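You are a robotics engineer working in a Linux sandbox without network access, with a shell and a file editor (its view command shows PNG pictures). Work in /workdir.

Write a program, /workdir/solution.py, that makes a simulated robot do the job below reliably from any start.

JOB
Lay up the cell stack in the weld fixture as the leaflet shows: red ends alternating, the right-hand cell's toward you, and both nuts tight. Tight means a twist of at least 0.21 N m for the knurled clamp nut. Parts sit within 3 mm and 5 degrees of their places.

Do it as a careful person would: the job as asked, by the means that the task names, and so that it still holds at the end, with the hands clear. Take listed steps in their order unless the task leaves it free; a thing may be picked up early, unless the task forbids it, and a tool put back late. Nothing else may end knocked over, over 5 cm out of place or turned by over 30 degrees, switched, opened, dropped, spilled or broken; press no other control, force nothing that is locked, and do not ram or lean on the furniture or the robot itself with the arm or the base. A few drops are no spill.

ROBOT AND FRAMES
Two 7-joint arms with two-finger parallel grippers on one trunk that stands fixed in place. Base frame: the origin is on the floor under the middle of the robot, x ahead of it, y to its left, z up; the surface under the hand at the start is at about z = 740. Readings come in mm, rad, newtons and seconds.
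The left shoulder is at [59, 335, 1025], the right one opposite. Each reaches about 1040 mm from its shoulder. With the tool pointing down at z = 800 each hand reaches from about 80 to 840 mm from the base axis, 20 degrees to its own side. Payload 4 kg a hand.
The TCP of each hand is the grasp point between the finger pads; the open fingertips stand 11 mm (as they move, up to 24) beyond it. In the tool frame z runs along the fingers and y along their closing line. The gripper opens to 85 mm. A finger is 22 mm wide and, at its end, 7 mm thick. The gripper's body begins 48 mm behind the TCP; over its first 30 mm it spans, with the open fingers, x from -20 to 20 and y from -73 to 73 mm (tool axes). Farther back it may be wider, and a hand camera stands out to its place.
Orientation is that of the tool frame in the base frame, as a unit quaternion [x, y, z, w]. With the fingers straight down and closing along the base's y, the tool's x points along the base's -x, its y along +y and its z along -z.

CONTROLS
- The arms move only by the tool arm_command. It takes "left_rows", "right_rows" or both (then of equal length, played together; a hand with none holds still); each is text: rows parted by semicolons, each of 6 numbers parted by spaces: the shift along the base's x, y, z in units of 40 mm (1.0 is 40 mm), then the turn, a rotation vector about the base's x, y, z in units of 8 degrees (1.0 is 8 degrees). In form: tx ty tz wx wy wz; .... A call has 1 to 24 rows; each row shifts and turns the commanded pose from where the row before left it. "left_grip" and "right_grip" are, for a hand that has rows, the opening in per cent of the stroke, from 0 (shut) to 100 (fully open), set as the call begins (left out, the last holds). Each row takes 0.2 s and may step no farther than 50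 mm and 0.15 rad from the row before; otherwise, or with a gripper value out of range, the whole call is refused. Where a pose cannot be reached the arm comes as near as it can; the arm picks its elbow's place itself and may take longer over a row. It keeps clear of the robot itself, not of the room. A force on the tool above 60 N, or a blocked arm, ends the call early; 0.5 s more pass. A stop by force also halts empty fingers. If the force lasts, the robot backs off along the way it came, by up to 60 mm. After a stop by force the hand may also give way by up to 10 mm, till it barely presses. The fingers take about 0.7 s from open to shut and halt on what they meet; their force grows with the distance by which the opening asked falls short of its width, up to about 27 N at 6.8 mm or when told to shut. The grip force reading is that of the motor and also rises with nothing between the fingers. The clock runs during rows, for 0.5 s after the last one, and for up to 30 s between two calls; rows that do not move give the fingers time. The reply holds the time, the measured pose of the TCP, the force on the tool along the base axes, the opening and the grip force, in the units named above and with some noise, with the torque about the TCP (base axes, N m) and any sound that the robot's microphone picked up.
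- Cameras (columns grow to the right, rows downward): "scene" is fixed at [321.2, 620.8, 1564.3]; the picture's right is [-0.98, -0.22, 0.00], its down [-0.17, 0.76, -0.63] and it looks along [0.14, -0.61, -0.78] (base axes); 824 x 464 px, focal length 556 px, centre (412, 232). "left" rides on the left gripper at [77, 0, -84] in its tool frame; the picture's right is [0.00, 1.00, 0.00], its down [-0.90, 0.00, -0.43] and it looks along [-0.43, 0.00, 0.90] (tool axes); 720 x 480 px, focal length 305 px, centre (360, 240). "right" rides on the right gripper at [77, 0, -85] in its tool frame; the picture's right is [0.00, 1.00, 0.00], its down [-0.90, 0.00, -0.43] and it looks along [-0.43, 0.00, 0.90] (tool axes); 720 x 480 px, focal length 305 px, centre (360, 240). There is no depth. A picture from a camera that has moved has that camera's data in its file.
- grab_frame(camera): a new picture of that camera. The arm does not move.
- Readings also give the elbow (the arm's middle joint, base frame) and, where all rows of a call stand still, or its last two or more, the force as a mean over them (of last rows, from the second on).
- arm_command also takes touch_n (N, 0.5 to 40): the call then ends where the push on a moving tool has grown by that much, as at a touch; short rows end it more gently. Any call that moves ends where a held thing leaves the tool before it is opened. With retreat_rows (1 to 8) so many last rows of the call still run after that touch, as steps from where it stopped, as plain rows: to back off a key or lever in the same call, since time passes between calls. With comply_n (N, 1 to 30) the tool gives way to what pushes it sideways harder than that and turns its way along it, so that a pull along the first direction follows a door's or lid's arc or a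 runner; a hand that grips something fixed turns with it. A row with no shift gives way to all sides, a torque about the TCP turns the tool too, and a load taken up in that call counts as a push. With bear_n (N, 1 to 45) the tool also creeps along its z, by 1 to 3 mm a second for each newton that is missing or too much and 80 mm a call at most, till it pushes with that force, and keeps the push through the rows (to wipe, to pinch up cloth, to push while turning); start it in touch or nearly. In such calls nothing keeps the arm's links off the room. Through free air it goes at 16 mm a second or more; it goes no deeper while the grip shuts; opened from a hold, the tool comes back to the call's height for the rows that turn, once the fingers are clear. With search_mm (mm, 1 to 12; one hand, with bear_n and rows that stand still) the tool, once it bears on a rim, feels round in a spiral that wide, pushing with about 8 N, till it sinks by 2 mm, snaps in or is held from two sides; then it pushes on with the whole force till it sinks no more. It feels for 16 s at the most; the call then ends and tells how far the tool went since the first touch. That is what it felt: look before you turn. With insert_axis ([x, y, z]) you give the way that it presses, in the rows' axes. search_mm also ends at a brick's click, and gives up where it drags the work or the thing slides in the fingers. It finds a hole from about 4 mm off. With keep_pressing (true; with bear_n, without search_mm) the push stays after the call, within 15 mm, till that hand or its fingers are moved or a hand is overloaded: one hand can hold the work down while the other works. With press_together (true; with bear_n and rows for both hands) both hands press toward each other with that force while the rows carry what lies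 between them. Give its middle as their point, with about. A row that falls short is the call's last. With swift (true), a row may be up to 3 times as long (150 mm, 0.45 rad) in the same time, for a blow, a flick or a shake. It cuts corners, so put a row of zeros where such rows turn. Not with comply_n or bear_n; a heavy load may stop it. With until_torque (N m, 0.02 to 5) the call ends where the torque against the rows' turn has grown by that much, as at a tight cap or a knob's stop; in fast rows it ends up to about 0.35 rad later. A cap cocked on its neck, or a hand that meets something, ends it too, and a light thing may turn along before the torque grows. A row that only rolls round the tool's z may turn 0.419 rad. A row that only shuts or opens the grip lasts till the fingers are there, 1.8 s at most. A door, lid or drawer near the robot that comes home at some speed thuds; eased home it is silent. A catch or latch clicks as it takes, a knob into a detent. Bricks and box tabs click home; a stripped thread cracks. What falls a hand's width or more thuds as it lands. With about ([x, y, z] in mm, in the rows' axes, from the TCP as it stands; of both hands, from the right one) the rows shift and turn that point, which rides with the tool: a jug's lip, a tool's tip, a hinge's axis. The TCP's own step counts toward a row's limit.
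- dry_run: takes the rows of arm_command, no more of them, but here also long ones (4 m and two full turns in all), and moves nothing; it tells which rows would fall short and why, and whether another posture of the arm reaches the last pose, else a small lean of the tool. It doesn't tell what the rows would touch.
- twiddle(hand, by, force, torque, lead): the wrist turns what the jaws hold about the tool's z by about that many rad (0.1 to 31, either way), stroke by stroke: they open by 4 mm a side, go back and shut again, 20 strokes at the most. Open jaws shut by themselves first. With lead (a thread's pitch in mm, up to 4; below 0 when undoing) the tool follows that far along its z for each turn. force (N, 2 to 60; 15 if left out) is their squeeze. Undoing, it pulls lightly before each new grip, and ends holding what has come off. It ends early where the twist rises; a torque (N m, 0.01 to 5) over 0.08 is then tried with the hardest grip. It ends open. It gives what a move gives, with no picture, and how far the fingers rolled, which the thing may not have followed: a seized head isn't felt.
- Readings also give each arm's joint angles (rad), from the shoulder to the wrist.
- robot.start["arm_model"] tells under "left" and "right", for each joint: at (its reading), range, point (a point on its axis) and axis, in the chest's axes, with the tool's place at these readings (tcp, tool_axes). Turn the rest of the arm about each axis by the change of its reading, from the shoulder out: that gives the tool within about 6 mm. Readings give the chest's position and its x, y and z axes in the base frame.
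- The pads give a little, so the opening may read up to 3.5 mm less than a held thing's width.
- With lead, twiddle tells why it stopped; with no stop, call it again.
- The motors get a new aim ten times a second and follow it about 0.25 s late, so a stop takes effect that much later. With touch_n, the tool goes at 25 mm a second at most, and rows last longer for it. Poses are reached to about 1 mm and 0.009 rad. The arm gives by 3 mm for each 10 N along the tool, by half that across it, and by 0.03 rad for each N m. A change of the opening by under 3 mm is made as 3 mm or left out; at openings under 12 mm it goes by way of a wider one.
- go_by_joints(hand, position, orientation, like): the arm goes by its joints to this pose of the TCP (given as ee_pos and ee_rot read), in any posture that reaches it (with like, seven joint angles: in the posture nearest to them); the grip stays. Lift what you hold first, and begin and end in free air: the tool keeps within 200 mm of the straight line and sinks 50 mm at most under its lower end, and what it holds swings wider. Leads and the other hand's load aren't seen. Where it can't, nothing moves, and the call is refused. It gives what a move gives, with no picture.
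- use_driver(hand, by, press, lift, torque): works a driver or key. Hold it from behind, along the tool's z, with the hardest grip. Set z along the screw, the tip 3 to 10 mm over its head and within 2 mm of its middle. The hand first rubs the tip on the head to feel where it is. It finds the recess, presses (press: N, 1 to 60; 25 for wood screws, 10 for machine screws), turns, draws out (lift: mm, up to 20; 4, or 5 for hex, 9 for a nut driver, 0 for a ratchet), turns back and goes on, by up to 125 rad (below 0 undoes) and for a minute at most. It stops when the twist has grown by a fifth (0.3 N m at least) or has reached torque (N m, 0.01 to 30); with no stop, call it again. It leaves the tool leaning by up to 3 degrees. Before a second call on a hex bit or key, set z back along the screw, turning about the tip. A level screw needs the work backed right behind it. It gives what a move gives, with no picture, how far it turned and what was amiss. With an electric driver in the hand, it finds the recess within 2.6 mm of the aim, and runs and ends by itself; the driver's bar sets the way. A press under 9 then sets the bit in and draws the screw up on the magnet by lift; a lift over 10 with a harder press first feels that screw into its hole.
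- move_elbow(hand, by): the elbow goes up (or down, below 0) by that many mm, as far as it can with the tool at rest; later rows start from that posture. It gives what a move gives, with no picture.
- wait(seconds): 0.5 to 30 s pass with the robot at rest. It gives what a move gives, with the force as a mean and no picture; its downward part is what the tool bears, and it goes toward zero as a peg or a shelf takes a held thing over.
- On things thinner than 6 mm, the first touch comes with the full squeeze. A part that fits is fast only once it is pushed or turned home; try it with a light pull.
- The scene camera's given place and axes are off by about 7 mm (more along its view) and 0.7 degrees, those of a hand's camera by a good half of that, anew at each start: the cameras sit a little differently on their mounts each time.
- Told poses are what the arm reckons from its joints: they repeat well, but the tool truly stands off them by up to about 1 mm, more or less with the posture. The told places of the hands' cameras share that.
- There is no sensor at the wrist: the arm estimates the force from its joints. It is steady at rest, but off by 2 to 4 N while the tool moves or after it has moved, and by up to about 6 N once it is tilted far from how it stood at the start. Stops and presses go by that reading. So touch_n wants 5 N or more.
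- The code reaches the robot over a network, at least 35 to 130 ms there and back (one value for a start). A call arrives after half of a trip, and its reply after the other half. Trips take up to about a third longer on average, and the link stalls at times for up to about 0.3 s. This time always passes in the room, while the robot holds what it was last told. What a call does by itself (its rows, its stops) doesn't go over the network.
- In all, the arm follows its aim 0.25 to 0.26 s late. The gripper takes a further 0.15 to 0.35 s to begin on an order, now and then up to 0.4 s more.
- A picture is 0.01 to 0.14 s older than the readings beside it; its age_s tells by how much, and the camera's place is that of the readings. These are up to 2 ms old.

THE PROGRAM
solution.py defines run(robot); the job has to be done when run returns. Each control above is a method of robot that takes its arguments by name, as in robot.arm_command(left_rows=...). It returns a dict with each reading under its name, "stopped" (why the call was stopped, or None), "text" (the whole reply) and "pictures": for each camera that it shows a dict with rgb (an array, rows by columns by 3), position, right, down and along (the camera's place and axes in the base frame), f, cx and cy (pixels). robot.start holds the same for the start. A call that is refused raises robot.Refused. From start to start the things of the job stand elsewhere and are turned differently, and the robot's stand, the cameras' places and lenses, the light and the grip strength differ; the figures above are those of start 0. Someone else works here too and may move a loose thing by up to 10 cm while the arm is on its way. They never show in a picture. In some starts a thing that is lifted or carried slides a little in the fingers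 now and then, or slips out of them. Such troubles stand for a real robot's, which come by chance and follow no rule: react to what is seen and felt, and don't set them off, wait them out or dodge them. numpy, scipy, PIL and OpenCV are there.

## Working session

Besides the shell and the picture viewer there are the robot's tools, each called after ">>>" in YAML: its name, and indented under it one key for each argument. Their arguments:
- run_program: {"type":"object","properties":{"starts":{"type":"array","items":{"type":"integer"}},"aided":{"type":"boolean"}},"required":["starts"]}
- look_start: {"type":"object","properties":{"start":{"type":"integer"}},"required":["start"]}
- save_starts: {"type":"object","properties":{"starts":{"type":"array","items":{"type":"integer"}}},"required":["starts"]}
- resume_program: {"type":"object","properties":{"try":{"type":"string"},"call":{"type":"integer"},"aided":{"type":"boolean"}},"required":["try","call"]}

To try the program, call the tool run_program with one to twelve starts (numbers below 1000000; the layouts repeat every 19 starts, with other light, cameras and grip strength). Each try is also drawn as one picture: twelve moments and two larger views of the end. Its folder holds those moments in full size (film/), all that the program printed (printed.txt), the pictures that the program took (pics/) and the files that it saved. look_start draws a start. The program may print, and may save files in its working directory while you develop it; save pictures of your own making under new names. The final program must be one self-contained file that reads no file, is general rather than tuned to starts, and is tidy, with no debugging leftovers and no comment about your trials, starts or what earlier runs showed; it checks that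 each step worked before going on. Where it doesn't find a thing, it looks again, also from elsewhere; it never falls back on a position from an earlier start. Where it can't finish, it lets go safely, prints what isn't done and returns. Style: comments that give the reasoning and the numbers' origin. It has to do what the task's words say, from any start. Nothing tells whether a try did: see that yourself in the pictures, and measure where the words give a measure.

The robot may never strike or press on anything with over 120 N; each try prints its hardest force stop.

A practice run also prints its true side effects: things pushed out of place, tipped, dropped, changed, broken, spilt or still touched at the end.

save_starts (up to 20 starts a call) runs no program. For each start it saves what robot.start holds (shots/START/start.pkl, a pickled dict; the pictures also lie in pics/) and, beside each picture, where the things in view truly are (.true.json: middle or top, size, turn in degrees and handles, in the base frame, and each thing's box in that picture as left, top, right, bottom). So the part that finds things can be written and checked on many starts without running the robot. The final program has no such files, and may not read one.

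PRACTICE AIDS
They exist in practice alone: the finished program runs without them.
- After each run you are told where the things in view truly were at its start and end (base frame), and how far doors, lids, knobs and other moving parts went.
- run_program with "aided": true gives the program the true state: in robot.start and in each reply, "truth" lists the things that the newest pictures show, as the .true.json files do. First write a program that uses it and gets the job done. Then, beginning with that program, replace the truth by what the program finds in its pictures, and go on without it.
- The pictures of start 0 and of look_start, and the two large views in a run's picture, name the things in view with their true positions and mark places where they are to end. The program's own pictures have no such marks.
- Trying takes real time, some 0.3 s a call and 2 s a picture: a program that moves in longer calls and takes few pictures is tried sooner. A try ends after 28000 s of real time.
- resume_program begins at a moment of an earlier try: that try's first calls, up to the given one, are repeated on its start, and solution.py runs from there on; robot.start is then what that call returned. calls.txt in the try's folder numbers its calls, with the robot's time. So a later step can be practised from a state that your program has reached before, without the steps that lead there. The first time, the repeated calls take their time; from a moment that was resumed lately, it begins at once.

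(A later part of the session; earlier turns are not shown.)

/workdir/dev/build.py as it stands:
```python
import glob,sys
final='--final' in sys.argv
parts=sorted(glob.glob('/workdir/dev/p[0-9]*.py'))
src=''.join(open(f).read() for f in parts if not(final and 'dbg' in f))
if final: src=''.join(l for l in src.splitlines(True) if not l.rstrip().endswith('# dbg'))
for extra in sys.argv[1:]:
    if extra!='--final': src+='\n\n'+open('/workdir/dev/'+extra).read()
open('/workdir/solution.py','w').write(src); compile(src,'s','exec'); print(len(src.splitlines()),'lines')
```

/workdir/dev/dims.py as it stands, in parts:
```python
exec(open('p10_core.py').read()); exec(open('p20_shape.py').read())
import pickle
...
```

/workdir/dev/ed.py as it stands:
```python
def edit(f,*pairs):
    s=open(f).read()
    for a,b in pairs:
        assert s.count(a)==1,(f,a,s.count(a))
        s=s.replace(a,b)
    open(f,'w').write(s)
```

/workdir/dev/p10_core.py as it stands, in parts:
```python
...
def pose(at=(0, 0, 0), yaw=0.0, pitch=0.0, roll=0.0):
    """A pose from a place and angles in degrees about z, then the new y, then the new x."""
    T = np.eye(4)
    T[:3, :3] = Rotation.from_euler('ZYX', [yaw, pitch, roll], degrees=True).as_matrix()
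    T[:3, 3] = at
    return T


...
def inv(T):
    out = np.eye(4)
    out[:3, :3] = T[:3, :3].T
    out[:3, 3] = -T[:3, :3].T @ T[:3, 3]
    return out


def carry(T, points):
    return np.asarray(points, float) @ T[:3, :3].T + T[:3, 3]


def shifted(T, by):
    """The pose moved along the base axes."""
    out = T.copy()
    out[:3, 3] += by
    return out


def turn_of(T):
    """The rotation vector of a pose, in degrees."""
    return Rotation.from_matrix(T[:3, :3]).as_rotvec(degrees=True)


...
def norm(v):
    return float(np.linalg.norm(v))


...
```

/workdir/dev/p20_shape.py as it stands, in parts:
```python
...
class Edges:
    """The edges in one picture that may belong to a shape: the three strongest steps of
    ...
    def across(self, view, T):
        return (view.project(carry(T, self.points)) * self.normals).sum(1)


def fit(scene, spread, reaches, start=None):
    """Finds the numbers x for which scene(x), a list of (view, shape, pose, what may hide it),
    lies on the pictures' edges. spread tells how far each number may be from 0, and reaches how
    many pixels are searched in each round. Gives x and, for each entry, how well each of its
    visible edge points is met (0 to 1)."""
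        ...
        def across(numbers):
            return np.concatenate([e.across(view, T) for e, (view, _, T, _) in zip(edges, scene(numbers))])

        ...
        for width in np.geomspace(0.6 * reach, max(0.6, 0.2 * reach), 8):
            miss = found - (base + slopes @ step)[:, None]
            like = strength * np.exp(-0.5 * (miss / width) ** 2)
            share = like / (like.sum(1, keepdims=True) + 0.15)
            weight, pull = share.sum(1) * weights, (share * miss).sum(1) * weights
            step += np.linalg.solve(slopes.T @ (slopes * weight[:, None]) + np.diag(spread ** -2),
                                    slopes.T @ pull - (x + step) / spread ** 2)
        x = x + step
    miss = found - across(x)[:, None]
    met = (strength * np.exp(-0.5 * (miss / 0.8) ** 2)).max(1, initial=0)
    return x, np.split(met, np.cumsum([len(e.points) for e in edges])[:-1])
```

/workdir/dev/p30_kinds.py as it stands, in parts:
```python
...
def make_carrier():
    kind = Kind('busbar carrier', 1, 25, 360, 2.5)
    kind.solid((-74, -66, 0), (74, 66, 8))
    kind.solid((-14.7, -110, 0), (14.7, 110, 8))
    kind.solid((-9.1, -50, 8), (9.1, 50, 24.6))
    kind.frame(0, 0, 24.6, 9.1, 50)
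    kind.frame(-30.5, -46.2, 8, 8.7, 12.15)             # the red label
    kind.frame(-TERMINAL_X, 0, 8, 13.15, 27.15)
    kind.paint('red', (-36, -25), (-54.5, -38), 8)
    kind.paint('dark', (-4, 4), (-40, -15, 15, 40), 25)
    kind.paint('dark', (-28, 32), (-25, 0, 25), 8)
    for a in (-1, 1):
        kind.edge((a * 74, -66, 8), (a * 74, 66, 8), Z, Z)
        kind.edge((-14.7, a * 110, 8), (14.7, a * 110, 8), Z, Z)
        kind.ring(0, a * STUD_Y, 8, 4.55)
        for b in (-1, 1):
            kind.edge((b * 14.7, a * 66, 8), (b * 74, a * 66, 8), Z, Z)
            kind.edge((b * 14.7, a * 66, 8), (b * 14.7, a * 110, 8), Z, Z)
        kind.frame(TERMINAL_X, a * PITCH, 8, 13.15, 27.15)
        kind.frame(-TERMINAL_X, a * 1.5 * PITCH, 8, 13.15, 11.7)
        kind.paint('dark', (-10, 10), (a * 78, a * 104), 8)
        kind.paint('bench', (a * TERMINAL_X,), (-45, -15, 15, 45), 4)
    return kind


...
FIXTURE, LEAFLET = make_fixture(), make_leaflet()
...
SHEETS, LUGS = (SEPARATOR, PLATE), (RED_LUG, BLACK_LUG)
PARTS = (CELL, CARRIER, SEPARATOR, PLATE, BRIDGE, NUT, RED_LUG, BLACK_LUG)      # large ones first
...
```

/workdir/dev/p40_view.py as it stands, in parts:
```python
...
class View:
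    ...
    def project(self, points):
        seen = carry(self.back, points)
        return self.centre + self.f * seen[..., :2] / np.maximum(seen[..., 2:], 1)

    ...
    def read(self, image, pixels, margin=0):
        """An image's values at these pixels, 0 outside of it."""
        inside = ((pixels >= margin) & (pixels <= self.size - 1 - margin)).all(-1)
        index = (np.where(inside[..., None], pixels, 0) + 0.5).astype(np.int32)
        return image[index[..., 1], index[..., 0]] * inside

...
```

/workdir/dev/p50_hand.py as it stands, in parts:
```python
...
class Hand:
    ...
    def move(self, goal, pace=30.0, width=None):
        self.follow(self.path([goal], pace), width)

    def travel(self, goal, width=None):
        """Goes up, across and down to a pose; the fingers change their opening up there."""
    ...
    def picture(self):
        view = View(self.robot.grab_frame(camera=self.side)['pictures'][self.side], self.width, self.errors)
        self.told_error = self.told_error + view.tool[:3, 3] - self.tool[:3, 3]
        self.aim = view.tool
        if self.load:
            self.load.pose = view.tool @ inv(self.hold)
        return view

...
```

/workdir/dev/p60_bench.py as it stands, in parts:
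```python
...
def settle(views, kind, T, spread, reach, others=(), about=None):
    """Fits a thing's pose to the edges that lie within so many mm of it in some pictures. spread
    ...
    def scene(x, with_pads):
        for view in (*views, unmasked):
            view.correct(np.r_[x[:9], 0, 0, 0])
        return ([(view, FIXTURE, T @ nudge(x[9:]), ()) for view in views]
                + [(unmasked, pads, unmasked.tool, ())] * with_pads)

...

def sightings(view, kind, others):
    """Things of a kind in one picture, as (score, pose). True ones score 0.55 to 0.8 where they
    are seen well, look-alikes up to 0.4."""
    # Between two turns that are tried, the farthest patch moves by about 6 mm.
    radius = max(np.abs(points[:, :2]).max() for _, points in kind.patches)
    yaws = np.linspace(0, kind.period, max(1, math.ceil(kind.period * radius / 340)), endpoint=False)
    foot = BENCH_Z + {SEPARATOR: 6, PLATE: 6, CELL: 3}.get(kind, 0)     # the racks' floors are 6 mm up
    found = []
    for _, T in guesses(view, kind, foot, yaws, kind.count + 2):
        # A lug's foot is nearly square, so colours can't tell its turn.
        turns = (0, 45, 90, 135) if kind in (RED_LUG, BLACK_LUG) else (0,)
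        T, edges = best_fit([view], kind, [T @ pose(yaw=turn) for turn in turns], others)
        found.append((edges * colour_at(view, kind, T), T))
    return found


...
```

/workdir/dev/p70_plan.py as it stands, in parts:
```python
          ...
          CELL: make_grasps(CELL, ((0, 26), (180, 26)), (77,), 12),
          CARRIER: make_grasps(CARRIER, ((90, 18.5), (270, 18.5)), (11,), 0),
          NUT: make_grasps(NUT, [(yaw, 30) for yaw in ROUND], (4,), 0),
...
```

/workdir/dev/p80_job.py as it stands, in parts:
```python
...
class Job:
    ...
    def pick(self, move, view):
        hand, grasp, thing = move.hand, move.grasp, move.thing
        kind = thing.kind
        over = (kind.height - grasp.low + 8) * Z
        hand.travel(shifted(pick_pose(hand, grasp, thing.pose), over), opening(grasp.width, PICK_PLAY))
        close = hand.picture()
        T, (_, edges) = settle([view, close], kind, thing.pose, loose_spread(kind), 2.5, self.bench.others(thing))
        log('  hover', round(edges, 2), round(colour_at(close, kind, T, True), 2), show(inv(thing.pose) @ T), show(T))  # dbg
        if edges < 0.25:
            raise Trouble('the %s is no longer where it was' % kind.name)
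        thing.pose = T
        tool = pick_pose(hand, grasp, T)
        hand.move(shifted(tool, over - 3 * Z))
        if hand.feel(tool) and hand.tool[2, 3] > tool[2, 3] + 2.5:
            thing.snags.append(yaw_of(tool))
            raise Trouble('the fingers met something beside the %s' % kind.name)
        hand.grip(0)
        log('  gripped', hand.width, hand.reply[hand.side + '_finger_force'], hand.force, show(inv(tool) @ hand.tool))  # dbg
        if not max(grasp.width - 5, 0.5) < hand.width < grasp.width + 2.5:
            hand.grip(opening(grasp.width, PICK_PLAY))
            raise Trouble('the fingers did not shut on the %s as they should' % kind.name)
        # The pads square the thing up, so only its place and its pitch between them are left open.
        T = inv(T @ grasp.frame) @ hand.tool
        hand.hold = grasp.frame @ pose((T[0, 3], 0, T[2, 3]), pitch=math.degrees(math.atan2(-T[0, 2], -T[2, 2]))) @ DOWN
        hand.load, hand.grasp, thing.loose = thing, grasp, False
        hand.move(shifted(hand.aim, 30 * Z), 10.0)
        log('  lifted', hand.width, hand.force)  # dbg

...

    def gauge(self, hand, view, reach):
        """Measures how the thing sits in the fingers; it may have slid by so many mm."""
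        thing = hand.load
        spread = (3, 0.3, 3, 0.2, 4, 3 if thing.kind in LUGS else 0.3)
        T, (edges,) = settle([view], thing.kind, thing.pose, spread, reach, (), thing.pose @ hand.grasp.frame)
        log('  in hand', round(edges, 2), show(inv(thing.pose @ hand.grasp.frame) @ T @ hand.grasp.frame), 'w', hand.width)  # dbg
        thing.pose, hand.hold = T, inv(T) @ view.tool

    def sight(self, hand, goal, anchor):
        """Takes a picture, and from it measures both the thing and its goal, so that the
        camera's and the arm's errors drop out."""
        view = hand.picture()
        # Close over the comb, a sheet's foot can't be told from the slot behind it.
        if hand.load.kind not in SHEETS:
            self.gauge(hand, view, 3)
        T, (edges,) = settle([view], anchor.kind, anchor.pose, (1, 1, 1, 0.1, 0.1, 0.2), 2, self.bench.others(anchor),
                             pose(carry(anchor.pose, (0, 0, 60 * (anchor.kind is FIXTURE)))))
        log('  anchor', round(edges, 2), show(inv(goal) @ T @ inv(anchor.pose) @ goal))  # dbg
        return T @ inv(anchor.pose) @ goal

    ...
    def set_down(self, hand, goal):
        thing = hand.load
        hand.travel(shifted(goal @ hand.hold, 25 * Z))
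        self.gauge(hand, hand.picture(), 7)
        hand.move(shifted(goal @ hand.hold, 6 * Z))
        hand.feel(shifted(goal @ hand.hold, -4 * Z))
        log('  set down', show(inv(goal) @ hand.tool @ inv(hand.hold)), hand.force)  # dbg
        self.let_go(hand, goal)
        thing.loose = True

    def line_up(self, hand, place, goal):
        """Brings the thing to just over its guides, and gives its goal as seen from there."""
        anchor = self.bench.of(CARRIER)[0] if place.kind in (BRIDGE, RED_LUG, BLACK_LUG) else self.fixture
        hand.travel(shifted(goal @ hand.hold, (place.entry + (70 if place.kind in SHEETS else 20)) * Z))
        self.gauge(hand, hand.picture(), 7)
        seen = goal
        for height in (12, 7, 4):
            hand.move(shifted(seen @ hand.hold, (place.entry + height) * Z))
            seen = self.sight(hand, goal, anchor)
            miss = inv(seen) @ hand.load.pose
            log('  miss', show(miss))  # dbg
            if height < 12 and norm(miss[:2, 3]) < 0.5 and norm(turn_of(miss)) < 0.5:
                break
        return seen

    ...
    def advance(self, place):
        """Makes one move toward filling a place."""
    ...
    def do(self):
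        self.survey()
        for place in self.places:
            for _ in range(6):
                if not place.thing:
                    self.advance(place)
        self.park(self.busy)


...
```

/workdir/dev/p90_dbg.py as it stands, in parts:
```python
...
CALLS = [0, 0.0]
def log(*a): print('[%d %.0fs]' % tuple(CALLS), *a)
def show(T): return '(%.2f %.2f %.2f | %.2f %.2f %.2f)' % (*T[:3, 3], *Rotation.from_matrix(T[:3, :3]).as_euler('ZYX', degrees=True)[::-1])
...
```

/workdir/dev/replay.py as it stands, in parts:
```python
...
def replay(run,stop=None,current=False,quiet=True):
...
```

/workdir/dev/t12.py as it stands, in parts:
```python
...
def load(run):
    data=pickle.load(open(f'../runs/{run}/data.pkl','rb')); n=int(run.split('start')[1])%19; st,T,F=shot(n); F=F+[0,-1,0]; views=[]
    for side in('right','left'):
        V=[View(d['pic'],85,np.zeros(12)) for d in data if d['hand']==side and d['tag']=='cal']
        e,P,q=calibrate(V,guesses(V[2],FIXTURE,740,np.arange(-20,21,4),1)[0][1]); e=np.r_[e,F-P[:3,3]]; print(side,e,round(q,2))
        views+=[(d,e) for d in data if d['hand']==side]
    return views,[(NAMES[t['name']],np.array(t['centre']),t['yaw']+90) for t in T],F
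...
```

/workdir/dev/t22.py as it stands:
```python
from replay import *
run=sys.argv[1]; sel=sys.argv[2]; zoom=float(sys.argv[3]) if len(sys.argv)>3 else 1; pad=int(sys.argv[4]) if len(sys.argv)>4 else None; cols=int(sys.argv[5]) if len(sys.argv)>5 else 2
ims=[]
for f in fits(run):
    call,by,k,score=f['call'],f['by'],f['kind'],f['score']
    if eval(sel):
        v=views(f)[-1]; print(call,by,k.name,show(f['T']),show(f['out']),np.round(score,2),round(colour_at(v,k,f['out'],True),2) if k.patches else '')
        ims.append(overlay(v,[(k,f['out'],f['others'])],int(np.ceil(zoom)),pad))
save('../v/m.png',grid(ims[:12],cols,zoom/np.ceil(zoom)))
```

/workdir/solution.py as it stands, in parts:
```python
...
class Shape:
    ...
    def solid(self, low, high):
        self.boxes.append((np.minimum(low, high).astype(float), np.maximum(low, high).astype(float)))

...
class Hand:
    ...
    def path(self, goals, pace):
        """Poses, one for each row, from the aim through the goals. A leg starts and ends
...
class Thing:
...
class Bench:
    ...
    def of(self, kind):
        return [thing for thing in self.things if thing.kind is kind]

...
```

>>> run_program:
  starts: [0]

```text
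start 0: the program ran to its end; ended at 126 s after 59 calls; force stops 0; side effects: st sheet1 is still touched; picture: runs/013_start0/film.png
truly, at the start (base frame, mm): prismatic cell middle [632.0, 242.0, 793.0], turned -90.0 degrees; prismatic cell middle [632.0, 184.0, 793.0], turned -90.0 degrees; prismatic cell middle [632.0, 126.0, 793.0], turned -90.0 degrees; prismatic cell middle [632.0, 68.0, 793.0], turned -90.0 degrees; pressure plate middle [642.0, -295.0, 788.0], turned -90.0 degrees; pressure plate middle [642.0, -455.0, 788.0], turned -90.0 degrees; insulating separator middle [642.0, -334.0, 786.0], turned -90.0 degrees; insulating separator middle [642.0, -376.0, 786.0], turned -90.0 degrees; insulating separator middle [642.0, -414.0, 786.0], turned -90.0 degrees; busbar carrier middle [460.0, -378.0, 753.0], turned -84.0 degrees; bridge busbar middle [610.0, 348.0, 750.0], turned 39.0 degrees; bridge busbar middle [417.0, 140.0, 750.0], turned -61.0 degrees; bridge busbar middle [411.0, 274.0, 750.0], turned -160.0 degrees; black pole lug middle [503.0, 74.0, 751.0], turned 20.0 degrees; red pole lug middle [395.0, 17.0, 751.0], turned -57.0 degrees; knurled clamp nut middle [446.0, -43.0, 748.0], turned -20.0 degrees
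truly, at the end (base frame, mm): prismatic cell middle [632.0, 242.0, 793.0], turned -90.0 degrees; prismatic cell middle [632.0, 184.0, 793.0], turned -90.0 degrees; prismatic cell middle [632.0, 126.0, 793.0], turned -90.0 degrees; prismatic cell middle [632.0, 68.0, 793.0], turned -90.0 degrees; pressure plate middle [642.0, -295.0, 788.0], turned -90.0 degrees; pressure plate middle [642.0, -455.0, 788.0], turned -90.0 degrees; insulating separator middle [642.0, -334.0, 786.0], turned -90.0 degrees; insulating separator middle [606.0, -115.0, 818.0], turned 90.0 degrees; insulating separator middle [642.0, -414.0, 786.0], turned -90.0 degrees; busbar carrier middle [460.0, -378.0, 753.0], turned -84.0 degrees; bridge busbar middle [610.0, 348.0, 750.0], turned 39.0 degrees; bridge busbar middle [417.0, 140.0, 750.0], turned -61.0 degrees; bridge busbar middle [411.0, 274.0, 750.0], turned -160.0 degrees; black pole lug middle [503.0, 74.0, 751.0], turned 20.0 degrees; red pole lug middle [395.0, 17.0, 751.0], turned -57.0 degrees; knurled clamp nut middle [446.0, -43.0, 748.0], turned -20.0 degrees
[7 12s] calibrated right [ 2.05 -2.11  5.75  0.41  0.01 -0.19  0.77 -0.06 -0.09  0.    0.    0.27] 0.6848507420137527 (596.23 -114.57 739.73 | -0.11 -0.08 0.12)
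[25 44s] calibrated left [-1.5  -1.01 -0.09  0.48  0.25  0.21  0.58 -0.18  0.65 -0.87  1.04 -0.63] 0.699047809291008 (597.10 -115.61 740.63 | -0.08 -0.06 -0.02)
[36 62s]   new cell (631.81 185.02 745.14 | 0.10 -0.41 -0.04)
[36 62s]   new cell (631.19 126.76 744.74 | 0.16 -0.03 -0.18)
[36 62s]   new cell (631.47 242.78 745.08 | -0.03 -0.13 0.06)
[36 62s]   new cell (631.33 69.21 744.99 | 0.45 -0.17 0.06)
[36 62s]   new busbar carrier (459.09 -378.22 739.53 | -0.29 0.07 5.90)
[36 62s]   new separator (641.01 -376.95 745.22 | 0.28 0.40 -0.06)
[36 62s]   new separator (641.45 -334.73 745.04 | -1.67 -0.10 0.11)
[36 62s]   new separator (641.14 -415.32 744.44 | -2.03 -0.12 -0.06)
[36 62s]   new pressure plate (641.59 -455.14 743.89 | -0.10 -0.26 0.12)
[36 62s]   new pressure plate (641.76 -295.34 744.93 | -0.41 -0.19 0.15)
[36 62s]   new bridge busbar (410.19 274.51 738.75 | -0.02 0.06 109.73)
[36 62s]   new bridge busbar (609.42 349.08 738.75 | -0.14 0.02 128.84)
[36 62s]   new bridge busbar (416.08 140.45 738.72 | -0.04 -0.07 28.81)
[36 62s]   new clamp nut (445.21 -43.10 739.20 | 0.00 0.08 -0.00)
[36 62s]   new clamp nut (430.92 -165.86 739.29 | 0.01 0.03 -0.00)
[36 62s]   new red pole lug (393.34 17.91 739.43 | -0.03 0.02 33.28)
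[36 62s]   new black pole lug (502.31 74.13 739.30 | -0.06 -0.06 110.25)
[38 95s] middle separator direct_moves right cost 0.9 grasp 180 12 58 (641.01 -376.95 745.22 | 0.28 0.40 -0.06) -> (596.23 -114.57 754.00 | 0.00 0.00 -179.88)
[40 100s]   inspect True (0.24 1.40 -0.65 | 1.11 -0.09 0.08)
[43 103s]   hover 0.71 1.0 (0.06 0.49 0.00 | 0.22 -0.04 0.10) (641.30 -375.06 744.59 | 1.61 0.26 0.12)
[46 108s]   gripped 3.0 22.0 [0.6 0.6 1.4] (0.34 -0.33 -0.14 | 0.49 -0.14 0.12)
[47 110s]   lifted 3.0 [-0.8 -0.3 -2.8]
[52 120s]   in hand 0.57 (-1.33 0.06 -0.22 | -0.01 3.06 -0.10) w 3.0
[54 121s]   anchor 0.63 (0.57 0.49 0.29 | 0.08 -0.06 -0.02)
[54 121s]   miss (-0.19 0.91 60.10 | 0.19 -0.08 0.02)
[56 122s]   anchor 0.63 (0.51 0.17 -0.03 | 0.07 -0.02 -0.03)
[56 122s]   miss (-0.06 -0.34 54.97 | 0.15 -0.08 0.06)
[58 126s]   fed True short 0 (-0.37 0.25 19.82 | -0.04 0.81 0.04) [-2.2  0.4  0.7]
Not done: the middle separator did not go in
[59 126s] real time 87 cpu 43
```

```bash
cd /workdir/dev; python3 t22.py 013_start0 "by in('gauge','pick','sight')" 1.3
```

```text
43 pick separator (641.24 -375.55 744.57 | 1.39 0.30 0.02) (641.30 -375.06 744.59 | 1.61 0.26 0.12) [0.59 0.71] 1.0
52 gauge separator (595.07 -113.30 872.18 | 0.15 0.12 179.98) (590.06 -113.25 872.05 | 0.17 -2.94 179.87) [0.57] 0.74
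54 sight weld fixture (596.23 -114.57 740.00 | 0.00 0.00 0.12) (595.65 -115.08 740.29 | -0.08 0.06 0.10) [0.63] 0.91
56 sight weld fixture (596.23 -114.57 740.00 | 0.00 0.00 0.12) (595.71 -114.76 739.97 | -0.07 0.02 0.09) [0.63] 0.91
```

View /workdir/v/m.png

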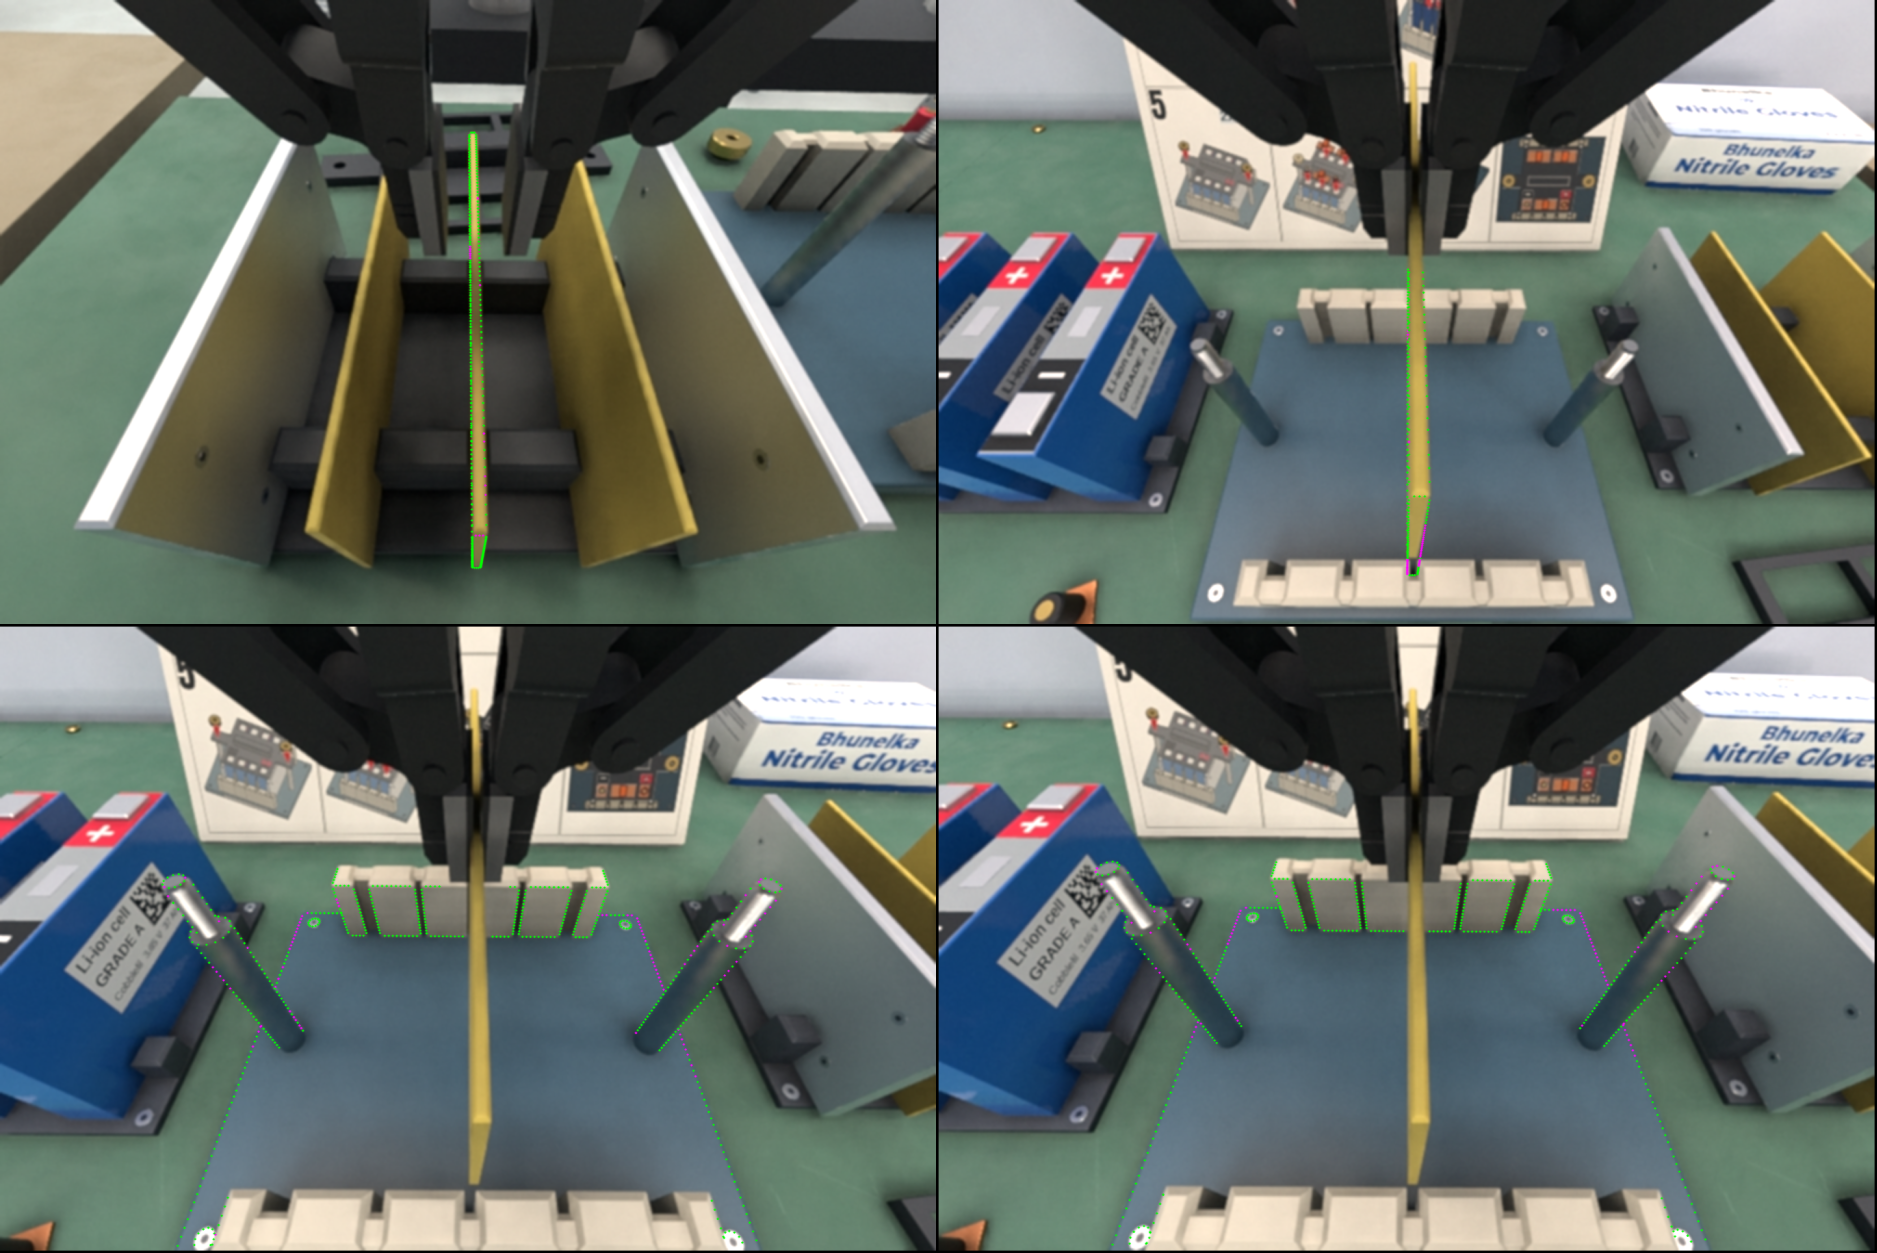

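```bash
cd /workdir/dev; python3 - <<'E'
from ed import edit
edit('p20_shape.py',
('''        return (view.project(carry(T, self.points)) * self.normals).sum(1)
''','''        return (view.project(carry(T, self.points)) * self.normals).sum(1)

    def met(self, view, T):
        """How well each edge point lies on a step in the picture, from 0 to 1."""
        miss = self.found - self.across(view, T)[:, None]
        return (self.strength * np.exp(-0.5 * (miss / 0.8) ** 2)).max(1, initial=0)
'''),
('''    miss = found - across(x)[:, None]
    met = (strength * np.exp(-0.5 * (miss / 0.8) ** 2)).max(1, initial=0)
    return x, np.split(met, np.cumsum([len(e.points) for e in edges])[:-1])
''','''    return x, [e.met(view, T) for e, (view, _, T, _) in zip(edges, scene(x))]
'''))
edit('p60_bench.py',
('''def sightings(view''','''def edge_match(view, kind, T, others=()):
    """The share of a thing's edges that are met, with a short edge counting like a long one."""
    edges = Edges(view, kind, T, 2, others)
    return edges.met(view, T) @ edges.weights / (edges.weights.sum() + 1)


def held_pose(view, kind, T, frame):
    """The pose of a thing between the fingers, which was at T unless it has slid. The pads leave
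    it free to shift and to pitch in the x-z plane of `frame`, and a round thing to turn."""
    turn = 3 if kind in LUGS else 0.3
    about = T @ frame
    kept = settle([view], kind, T, (0.7, 0.3, 0.7, 0.2, 0.4, turn), 1.2, (), about)[0]
    fits = [(edge_match(view, kind, kept) + 0.08, kept)]
    for z, pitch in itertools.product((0, -7), (0, -7, 7, -14, 14)):
        start = about @ pose((0, 0, z), pitch=pitch)
        slid = settle([view], kind, start @ inv(frame), (3, 0.3, 3, 0.2, 4, turn), 5, (), start)[0]
        change = inv(about) @ slid @ frame
        fits.append((edge_match(view, kind, slid) - norm(change[:3, 3]) / 200 - norm(turn_of(change)) / 300, slid))
    log('  held', ['%.2f' % s for s, _ in fits], show(inv(about) @ max(fits[1:], key=lambda one: one[0])[1] @ frame))  # dbg
    return max(fits, key=lambda one: one[0])[1]


def sightings(view'''))
s=open('p80_job.py').read()
a=s.index('    def gauge(self'); b=s.index('    def sight(')
s=s[:a]+'''    def gauge(self, hand, view):
        """Measures how the thing sits in the fingers."""
        thing = hand.load
        T = held_pose(view, thing.kind, thing.pose, hand.grasp.frame)
        log('  in hand', show(inv(thing.pose @ hand.grasp.frame) @ T @ hand.grasp.frame), 'w', hand.width)  # dbg
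        thing.pose, hand.hold = T, inv(T) @ view.tool

'''+s[b:]
open('p80_job.py','w').write(s)
edit('p80_job.py',
("self.gauge(hand, view, 3)","self.gauge(hand, view)"),
('''        self.gauge(hand, hand.picture(), 7)
        hand.move(shifted(goal @ hand.hold, 6''','''        self.gauge(hand, hand.picture())
        hand.move(shifted(goal @ hand.hold, 6'''),
('''        hand.travel(shifted(goal @ hand.hold, (place.entry + (70 if place.kind in SHEETS else 20)) * Z))
        self.gauge(hand, hand.picture(), 7)
''','''        # A sheet first stops where the camera sees its foot against the fixture's plain floor.
        first = (goal @ hand.grasp.frame)[:3, :3] @ ((35, 0, 30) if place.kind in SHEETS else (0, 0, 20))
        hand.travel(shifted(goal @ hand.hold, first + place.entry * Z))
        self.gauge(hand, hand.picture())
'''))
E
python3 build.py
```

```text
1435 lines
```

>>> run_program:
  starts: [0]

```text
start 0: the program ran to its end; ended at 475 s after 301 calls; force stops 0; side effects: none; picture: runs/014_start0/film.png
truly, at the start (base frame, mm): prismatic cell middle [632.0, 242.0, 793.0], turned -90.0 degrees; prismatic cell middle [632.0, 184.0, 793.0], turned -90.0 degrees; prismatic cell middle [632.0, 126.0, 793.0], turned -90.0 degrees; prismatic cell middle [632.0, 68.0, 793.0], turned -90.0 degrees; pressure plate middle [642.0, -295.0, 788.0], turned -90.0 degrees; pressure plate middle [642.0, -455.0, 788.0], turned -90.0 degrees; insulating separator middle [642.0, -334.0, 786.0], turned -90.0 degrees; insulating separator middle [642.0, -376.0, 786.0], turned -90.0 degrees; insulating separator middle [642.0, -414.0, 786.0], turned -90.0 degrees; busbar carrier middle [460.0, -378.0, 753.0], turned -84.0 degrees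; bridge busbar middle [610.0, 348.0, 750.0], turned 39.0 degrees; bridge busbar middle [417.0, 140.0, 750.0], turned -61.0 degrees; bridge busbar middle [411.0, 274.0, 750.0], turned -160.0 degrees; black pole lug middle [503.0, 74.0, 751.0], turned 20.0 degrees; red pole lug middle [395.0, 17.0, 751.0], turned -57.0 degrees; knurled clamp nut middle [446.0, -43.0, 748.0], turned -20.0 degrees
truly, at the end (base frame, mm): prismatic cell middle [597.0, -70.0, 801.0], turned -90.0 degrees; prismatic cell middle [598.0, -100.0, 801.0], turned 90.0 degrees; prismatic cell middle [598.0, -131.0, 801.0], turned -90.0 degrees; prismatic cell middle [598.0, -161.0, 801.0], turned 90.0 degrees; pressure plate middle [596.0, -51.0, 796.0], turned 90.0 degrees; pressure plate middle [597.0, -178.0, 796.0], turned 90.0 degrees; insulating separator middle [598.0, -85.0, 794.0], turned 90.0 degrees; insulating separator middle [598.0, -115.0, 794.0], turned 90.0 degrees; insulating separator middle [597.0, -146.0, 794.0], turned 90.0 degrees; busbar carrier middle [460.0, -378.0, 753.0], turned -84.0 degrees; bridge busbar middle [610.0, 348.0, 750.0], turned 39.0 degrees; bridge busbar middle [411.0, 274.0, 750.0], turned -160.0 degrees; black pole lug middle [503.0, 74.0, 751.0], turned 20.0 degrees; knurled clamp nut middle [446.0, -43.0, 748.0], turned -20.0 degrees
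3s]   miss (0.42 -0.84 87.94 | 0.11 -0.24 -0.27)
[258 419s]   fed False short 18 (-0.21 0.83 18.93 | 0.21 -0.04 0.10) [ 0.4 -0.8 -7.2]
[263 426s]   confirm 0.6 (1.68 -0.44 -2.05 | 0.06 -0.50 -0.24)
[264 426s] cell 4 from the right direct_moves left cost 1.4 grasp 0 12 77 (631.82 242.46 744.82 | 0.00 -0.17 -0.07) -> (596.48 -69.35 754.00 | 0.00 0.00 -0.02)
[266 430s]   inspect True (-0.36 0.25 0.26 | 0.09 0.18 0.05)
[269 433s]   hover 0.52 0.91 (-0.12 0.18 0.32 | 0.04 0.04 0.04) (631.33 242.89 745.40 | 0.13 0.05 0.02)
[272 437s]   gripped 26.3 26.8 [ 0.2 -0.7 -0.1] (0.44 0.20 0.48 | -0.10 0.02 0.02)
[273 438s]   lifted 26.3 [-0.4 -0.7 -7.5]
[277 444s]   held ['0.64', '0.56', '0.50', '0.35', '0.22', '0.21', '0.25', '0.30', '0.34', '0.41', '0.25'] (-0.02 0.02 0.11 | -0.02 0.12 -0.11)
[277 444s]   in hand (-0.02 0.02 0.11 | -0.02 0.11 -0.11) w 26.3
[279 446s]   held ['0.64', '0.56', '0.44', '0.37', '0.22', '0.25', '0.25', '0.33', '0.38', '0.37', '0.25'] (0.13 0.00 -0.34 | -0.03 0.13 -0.02)
[279 446s]   in hand (0.11 0.00 -0.31 | -0.03 0.12 -0.02) w 26.3
[279 446s]   anchor 0.65 (-0.20 0.19 -0.08 | -0.08 -0.03 -0.02)
[279 446s]   miss (-0.62 -0.67 95.21 | 0.23 0.29 -0.26)
[281 447s]   held ['0.65', '0.57', '0.36', '0.39', '0.23', '0.23', '0.27', '0.27', '0.36', '0.36', '0.25'] (0.02 0.02 -0.02 | -0.03 0.01 0.02)
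[281 447s]   in hand (0.02 0.02 -0.02 | -0.03 0.01 0.02) w 26.3
[281 447s]   anchor 0.66 (-0.09 0.27 0.01 | -0.06 -0.03 -0.02)
[281 447s]   miss (1.30 -0.27 91.64 | -0.21 -0.24 0.29)
[283 448s]   held ['0.63', '0.53', '0.43', '0.35', '0.18', '0.26', '0.26', '0.29', '0.38', '0.31', '0.25'] (-0.30 -0.03 0.74 | -0.03 -0.21 -0.05)
[283 448s]   in hand (-0.01 -0.02 -0.02 | -0.03 0.00 -0.02) w 26.3
[283 448s]   anchor 0.65 (-0.20 0.32 0.14 | -0.07 -0.04 -0.02)
[283 448s]   miss (0.13 0.13 86.78 | -0.19 -0.11 -0.24)
[285 454s]   fed False short 16 (-0.86 0.15 15.96 | 0.44 0.20 -0.27) [-1.2 -0.3 -7.9]
[290 459s]   confirm 0.66 (0.38 -0.07 -1.93 | -0.03 -0.37 0.04)
[292 464s] carrier direct_moves right cost 0.3 grasp 270 0 11 (459.00 -378.07 739.63 | -0.29 -0.02 5.84) -> (596.46 -114.84 845.00 | 0.00 0.00 -0.02)
[294 466s]   inspect True (0.31 0.39 -0.14 | -0.05 0.01 0.01)
[297 469s]   hover 0.52 0.74 (-0.18 0.11 0.13 | 0.10 0.04 -0.00) (459.08 -377.55 739.62 | -0.24 0.02 5.85)
[300 474s]   gripped 21.8 26.3 [0.2 1.  2.7] (-0.01 -0.23 -0.51 | -0.34 0.06 0.33)
Not done: the fingers did not shut on the busbar carrier as they should
[301 475s] real time 249 cpu 57
```

```bash
cd /workdir/dev; cat >> p90_dbg.py <<'E'
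def state_of(job):
    things = job.bench.things
    return dict(things=[(t.kind.name, t.pose, t.loose, t.snags) for t in things], bare=np.packbits(job.bench.bare),
                hands=[(h.errors, h.told_error, h.far_x, h.aim) for h in job.hands], busy=job.hands.index(job.busy),
                places=[things.index(p.thing) if p.thing else None for p in job.places], call=CALLS[0])
def snapshot(job):
    if type(job.robot.robot).__name__ != 'Replay' and not job.busy.load:
        SNAPS[CALLS[0]] = state_of(job); pickle.dump(SNAPS, open('snaps.pkl', 'wb'))
SNAPS = {}
def restore(job, s):
    kinds = {k.name: k for k in (*PARTS, FIXTURE, LEAFLET)}
    for name, T, loose, snags in s['things']:
        job.bench.things.append(Thing(kinds[name], T, loose)); job.bench.things[-1].snags = snags
    job.bench.bare = np.unpackbits(s['bare'])[:job.bench.bare.size].reshape(job.bench.bare.shape).astype(bool)
    for h, v in zip(job.hands, s['hands']): h.errors, h.told_error, h.far_x, h.aim = v
    job.busy, job.fixture = job.hands[s['busy']], job.bench.of(FIXTURE)[0]
    for p, i in zip(job.places, s['places']): p.thing = None if i is None else job.bench.things[i]
    job.survey = lambda: None
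E
cat > mkresume.py <<'E'
# python3 mkresume.py run call [extra] -> builds solution.py that continues from that snapshot
import sys,pickle,base64,zlib,os,subprocess
run,call=sys.argv[1],int(sys.argv[2]); f=f'/workdir/runs/{run}/snaps.pkl'
if os.path.exists(f):
    S=pickle.load(open(f,'rb'))
    if call not in S: print('have',list(S)); sys.exit(1)
    s=S[call]
else:
    from replay import *
    job,_,ns=replay(run,call); s=state_of(job); pickle.dump({call:s},open(f,'wb'))
blob=base64.b64encode(zlib.compress(pickle.dumps(s))).decode()
open('resume_extra.py','w').write(f'''
import base64, zlib
_init = Job.__init__
def _resumed(job, robot):
    _init(job, robot); restore(job, pickle.loads(zlib.decompress(base64.b64decode("{blob}"))))
Job.__init__ = _resumed
''')
subprocess.run(['python3','build.py','resume_extra.py',*sys.argv[3:]])
E
python3 - <<'E'
from ed import edit
edit('p70_plan.py',("((90, 18.5), (270, 18.5))","((90, 22), (270, 22))"))
edit('p30_kinds.py',("kind.solid((-9.1, -50, 8), (9.1, 50, 24.6))","kind.solid((-11, -50, 8), (11, 50, 22.7))\n    kind.solid((-9.1, -50, 22.7), (9.1, 50, 24.6))"))
edit('p80_job.py',("grasp.width + 2.5","grasp.width + 4"),("                    self.advance(place)\n","                    snapshot(self)  # dbg\n                    self.advance(place)\n"))
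E
sed -n 286,296p ../runs/014_start0/calls.txt | cut -c1-150; python3 mkresume.py 014_start0 290
```

```text
286 454.9 s arm_command
287 456.5 s arm_command
288 457.5 s arm_command
289 458.8 s arm_command
290 458.9 s grab_frame
291 463.5 s arm_command
292 463.6 s dry_run
293 465.9 s arm_command
294 466.0 s grab_frame
295 467.2 s arm_command
296 468.9 s arm_commandTraceback (most recent call last):
  File "/workdir/dev/mkresume.py", line 10, in <module>
    job,_,ns=replay(run,call); s=state_of(job); pickle.dump({call:s},open(f,'wb'))
             ~~~~~~^^^^^^^^^^
  File "/workdir/dev/replay.py", line 28, in replay
    ns={}; exec(compile(open(f'{HERE}/../solution.py' if current else f'{HERE}/../runs/{run}/solution.py').read(),'sol','exec'),ns); fits=[]
                        ~~~~^^^^^^^^^^^^^^^^^^^^^^^^^^^^^^^^^^^^^^^^^^^^^^^^^^^^^^^^^^^^^^^^^^^^^^^^^^^^^^
FileNotFoundError: [Errno 2] No such file or directory: '/workdir/dev/../runs/<function run at 0x7f2a3a7c3380>/solution.py'
```

```bash
cd /workdir/dev; sed -i 's/^run,call=/name,call=/; s/{run}/{name}/; s/replay(run,call)/replay(name,call)/' mkresume.py; python3 mkresume.py 014_start0 290
```

```text
Traceback (most recent call last):
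  File "/workdir/dev/build.py", line 4, in <module>
    src=''.join(open(f).read() for f in parts if not(final and 'dbg' in f))
  File "/workdir/dev/build.py", line 4, in <genexpr>
    src=''.join(open(f).read() for f in parts if not(final and 'dbg' in f))
                ~~~~~~~~~~~~^^
UnicodeDecodeError: 'utf-8' codec can't decode byte 0x80 in position 0: invalid start byte
```

>>> resume_program:
  try: "014_start0"
  call: 290

```text
start 0: the program crashed; ended at 459 s after 0 calls; force stops 0; side effects: none; picture: runs/015_start0/film.png
truly, at the start (base frame, mm): prismatic cell middle [632.0, 242.0, 793.0], turned -90.0 degrees; prismatic cell middle [632.0, 184.0, 793.0], turned -90.0 degrees; prismatic cell middle [632.0, 126.0, 793.0], turned -90.0 degrees; prismatic cell middle [632.0, 68.0, 793.0], turned -90.0 degrees; pressure plate middle [642.0, -295.0, 788.0], turned -90.0 degrees; pressure plate middle [642.0, -455.0, 788.0], turned -90.0 degrees; insulating separator middle [642.0, -334.0, 786.0], turned -90.0 degrees; insulating separator middle [642.0, -376.0, 786.0], turned -90.0 degrees; insulating separator middle [642.0, -414.0, 786.0], turned -90.0 degrees; busbar carrier middle [460.0, -378.0, 753.0], turned -84.0 degrees; bridge busbar middle [610.0, 348.0, 750.0], turned 39.0 degrees; bridge busbar middle [417.0, 140.0, 750.0], turned -61.0 degrees; bridge busbar middle [411.0, 274.0, 750.0], turned -160.0 degrees; black pole lug middle [503.0, 74.0, 751.0], turned 20.0 degrees; red pole lug middle [395.0, 17.0, 751.0], turned -57.0 degrees; knurled clamp nut middle [446.0, -43.0, 748.0], turned -20.0 degrees
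truly, at the end (base frame, mm): prismatic cell middle [597.0, -70.0, 801.0], turned -90.0 degrees; prismatic cell middle [598.0, -100.0, 801.0], turned 90.0 degrees; prismatic cell middle [598.0, -131.0, 801.0], turned -90.0 degrees; prismatic cell middle [598.0, -161.0, 801.0], turned 90.0 degrees; pressure plate middle [596.0, -51.0, 796.0], turned 90.0 degrees; pressure plate middle [597.0, -178.0, 796.0], turned 90.0 degrees; insulating separator middle [598.0, -85.0, 794.0], turned 90.0 degrees; insulating separator middle [598.0, -115.0, 794.0], turned 90.0 degrees; insulating separator middle [597.0, -146.0, 794.0], turned 90.0 degrees; busbar carrier middle [460.0, -378.0, 753.0], turned -84.0 degrees; bridge busbar middle [610.0, 348.0, 750.0], turned 39.0 degrees; bridge busbar middle [417.0, 140.0, 750.0], turned -61.0 degrees; bridge busbar middle [411.0, 274.0, 750.0], turned -160.0 degrees; black pole lug middle [503.0, 74.0, 751.0], turned 20.0 degrees; red pole lug middle [395.0, 17.0, 751.0], turned -57.0 degrees; knurled clamp nut middle [446.0, -43.0, 748.0], turned -20.0 degrees
[0 0s] real time 0 cpu 1
Traceback (most recent call last):
  File "solution.py", line 1401, in run
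    Job(robot).do()
    ~~~~~~~~~~~~~^^
  File "solution.py", line 1390, in do
    self.survey()
    ~~~~~~~~~~~^^
  File "solution.py", line 1213, in survey
    T, views = self.spot_fixture(), []
               ~~~~~~~~~~~~~~~~~^^
  File "solution.py", line 1186, in spot_fixture
    views = [View(self.robot.start['pictures'][hand.side], OPEN, hand.errors) for hand in self.hands]
                  ~~~~~~~~~~~~~~~~~~~~~~~~~~~~^^^^^^^^^^^
KeyError: 'right'
```

```bash
cd /workdir/dev; mv p90_dbg.py ../runs/014_start0/snaps.pkl; (echo; echo; sed -n '/^import pickle, time/,$p' ../runs/014_start0/solution.py) > p90_dbg.py; cat >> p90_dbg.py <<'E'
def state_of(job):
    things = job.bench.things
    return dict(things=[(t.kind.name, t.pose, t.loose, t.snags) for t in things], bare=np.packbits(job.bench.bare),
                hands=[(h.errors, h.told_error, h.far_x, h.aim) for h in job.hands], busy=job.hands.index(job.busy),
                places=[things.index(p.thing) if p.thing else None for p in job.places], call=CALLS[0])
def snapshot(job):
    if type(job.robot.robot).__name__ != 'Replay' and not job.busy.load:
        SNAPS[CALLS[0]] = state_of(job); pickle.dump(SNAPS, open('snaps.pkl', 'wb'))
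SNAPS = {}
def restore(job, s):
    kinds = {k.name: k for k in (*PARTS, FIXTURE, LEAFLET)}
    for name, T, loose, snags in s['things']:
        job.bench.things.append(Thing(kinds[name], T, loose)); job.bench.things[-1].snags = snags
    job.bench.bare = np.unpackbits(s['bare'])[:job.bench.bare.size].reshape(job.bench.bare.shape).astype(bool)
    for h, v in zip(job.hands, s['hands']): h.errors, h.told_error, h.far_x, h.aim = v
    job.busy, job.fixture = job.hands[s['busy']], job.bench.of(FIXTURE)[0]
    for p, i in zip(job.places, s['places']): p.thing = None if i is None else job.bench.things[i]
    job.survey = lambda: None
E
sed -i "s/; f=f'/; snapf=f'/; s/exists(f)/exists(snapf)/; s/open(f,/open(snapf,/g" mkresume.py; git init -q . 2>/dev/null; git add -A . >/dev/null; git -c user.name=a -c user.email=a@b commit -qm wip; python3 mkresume.py 014_start0 290
```

```text
1463 linesbash: git: command not found
bash: git: command not found
```

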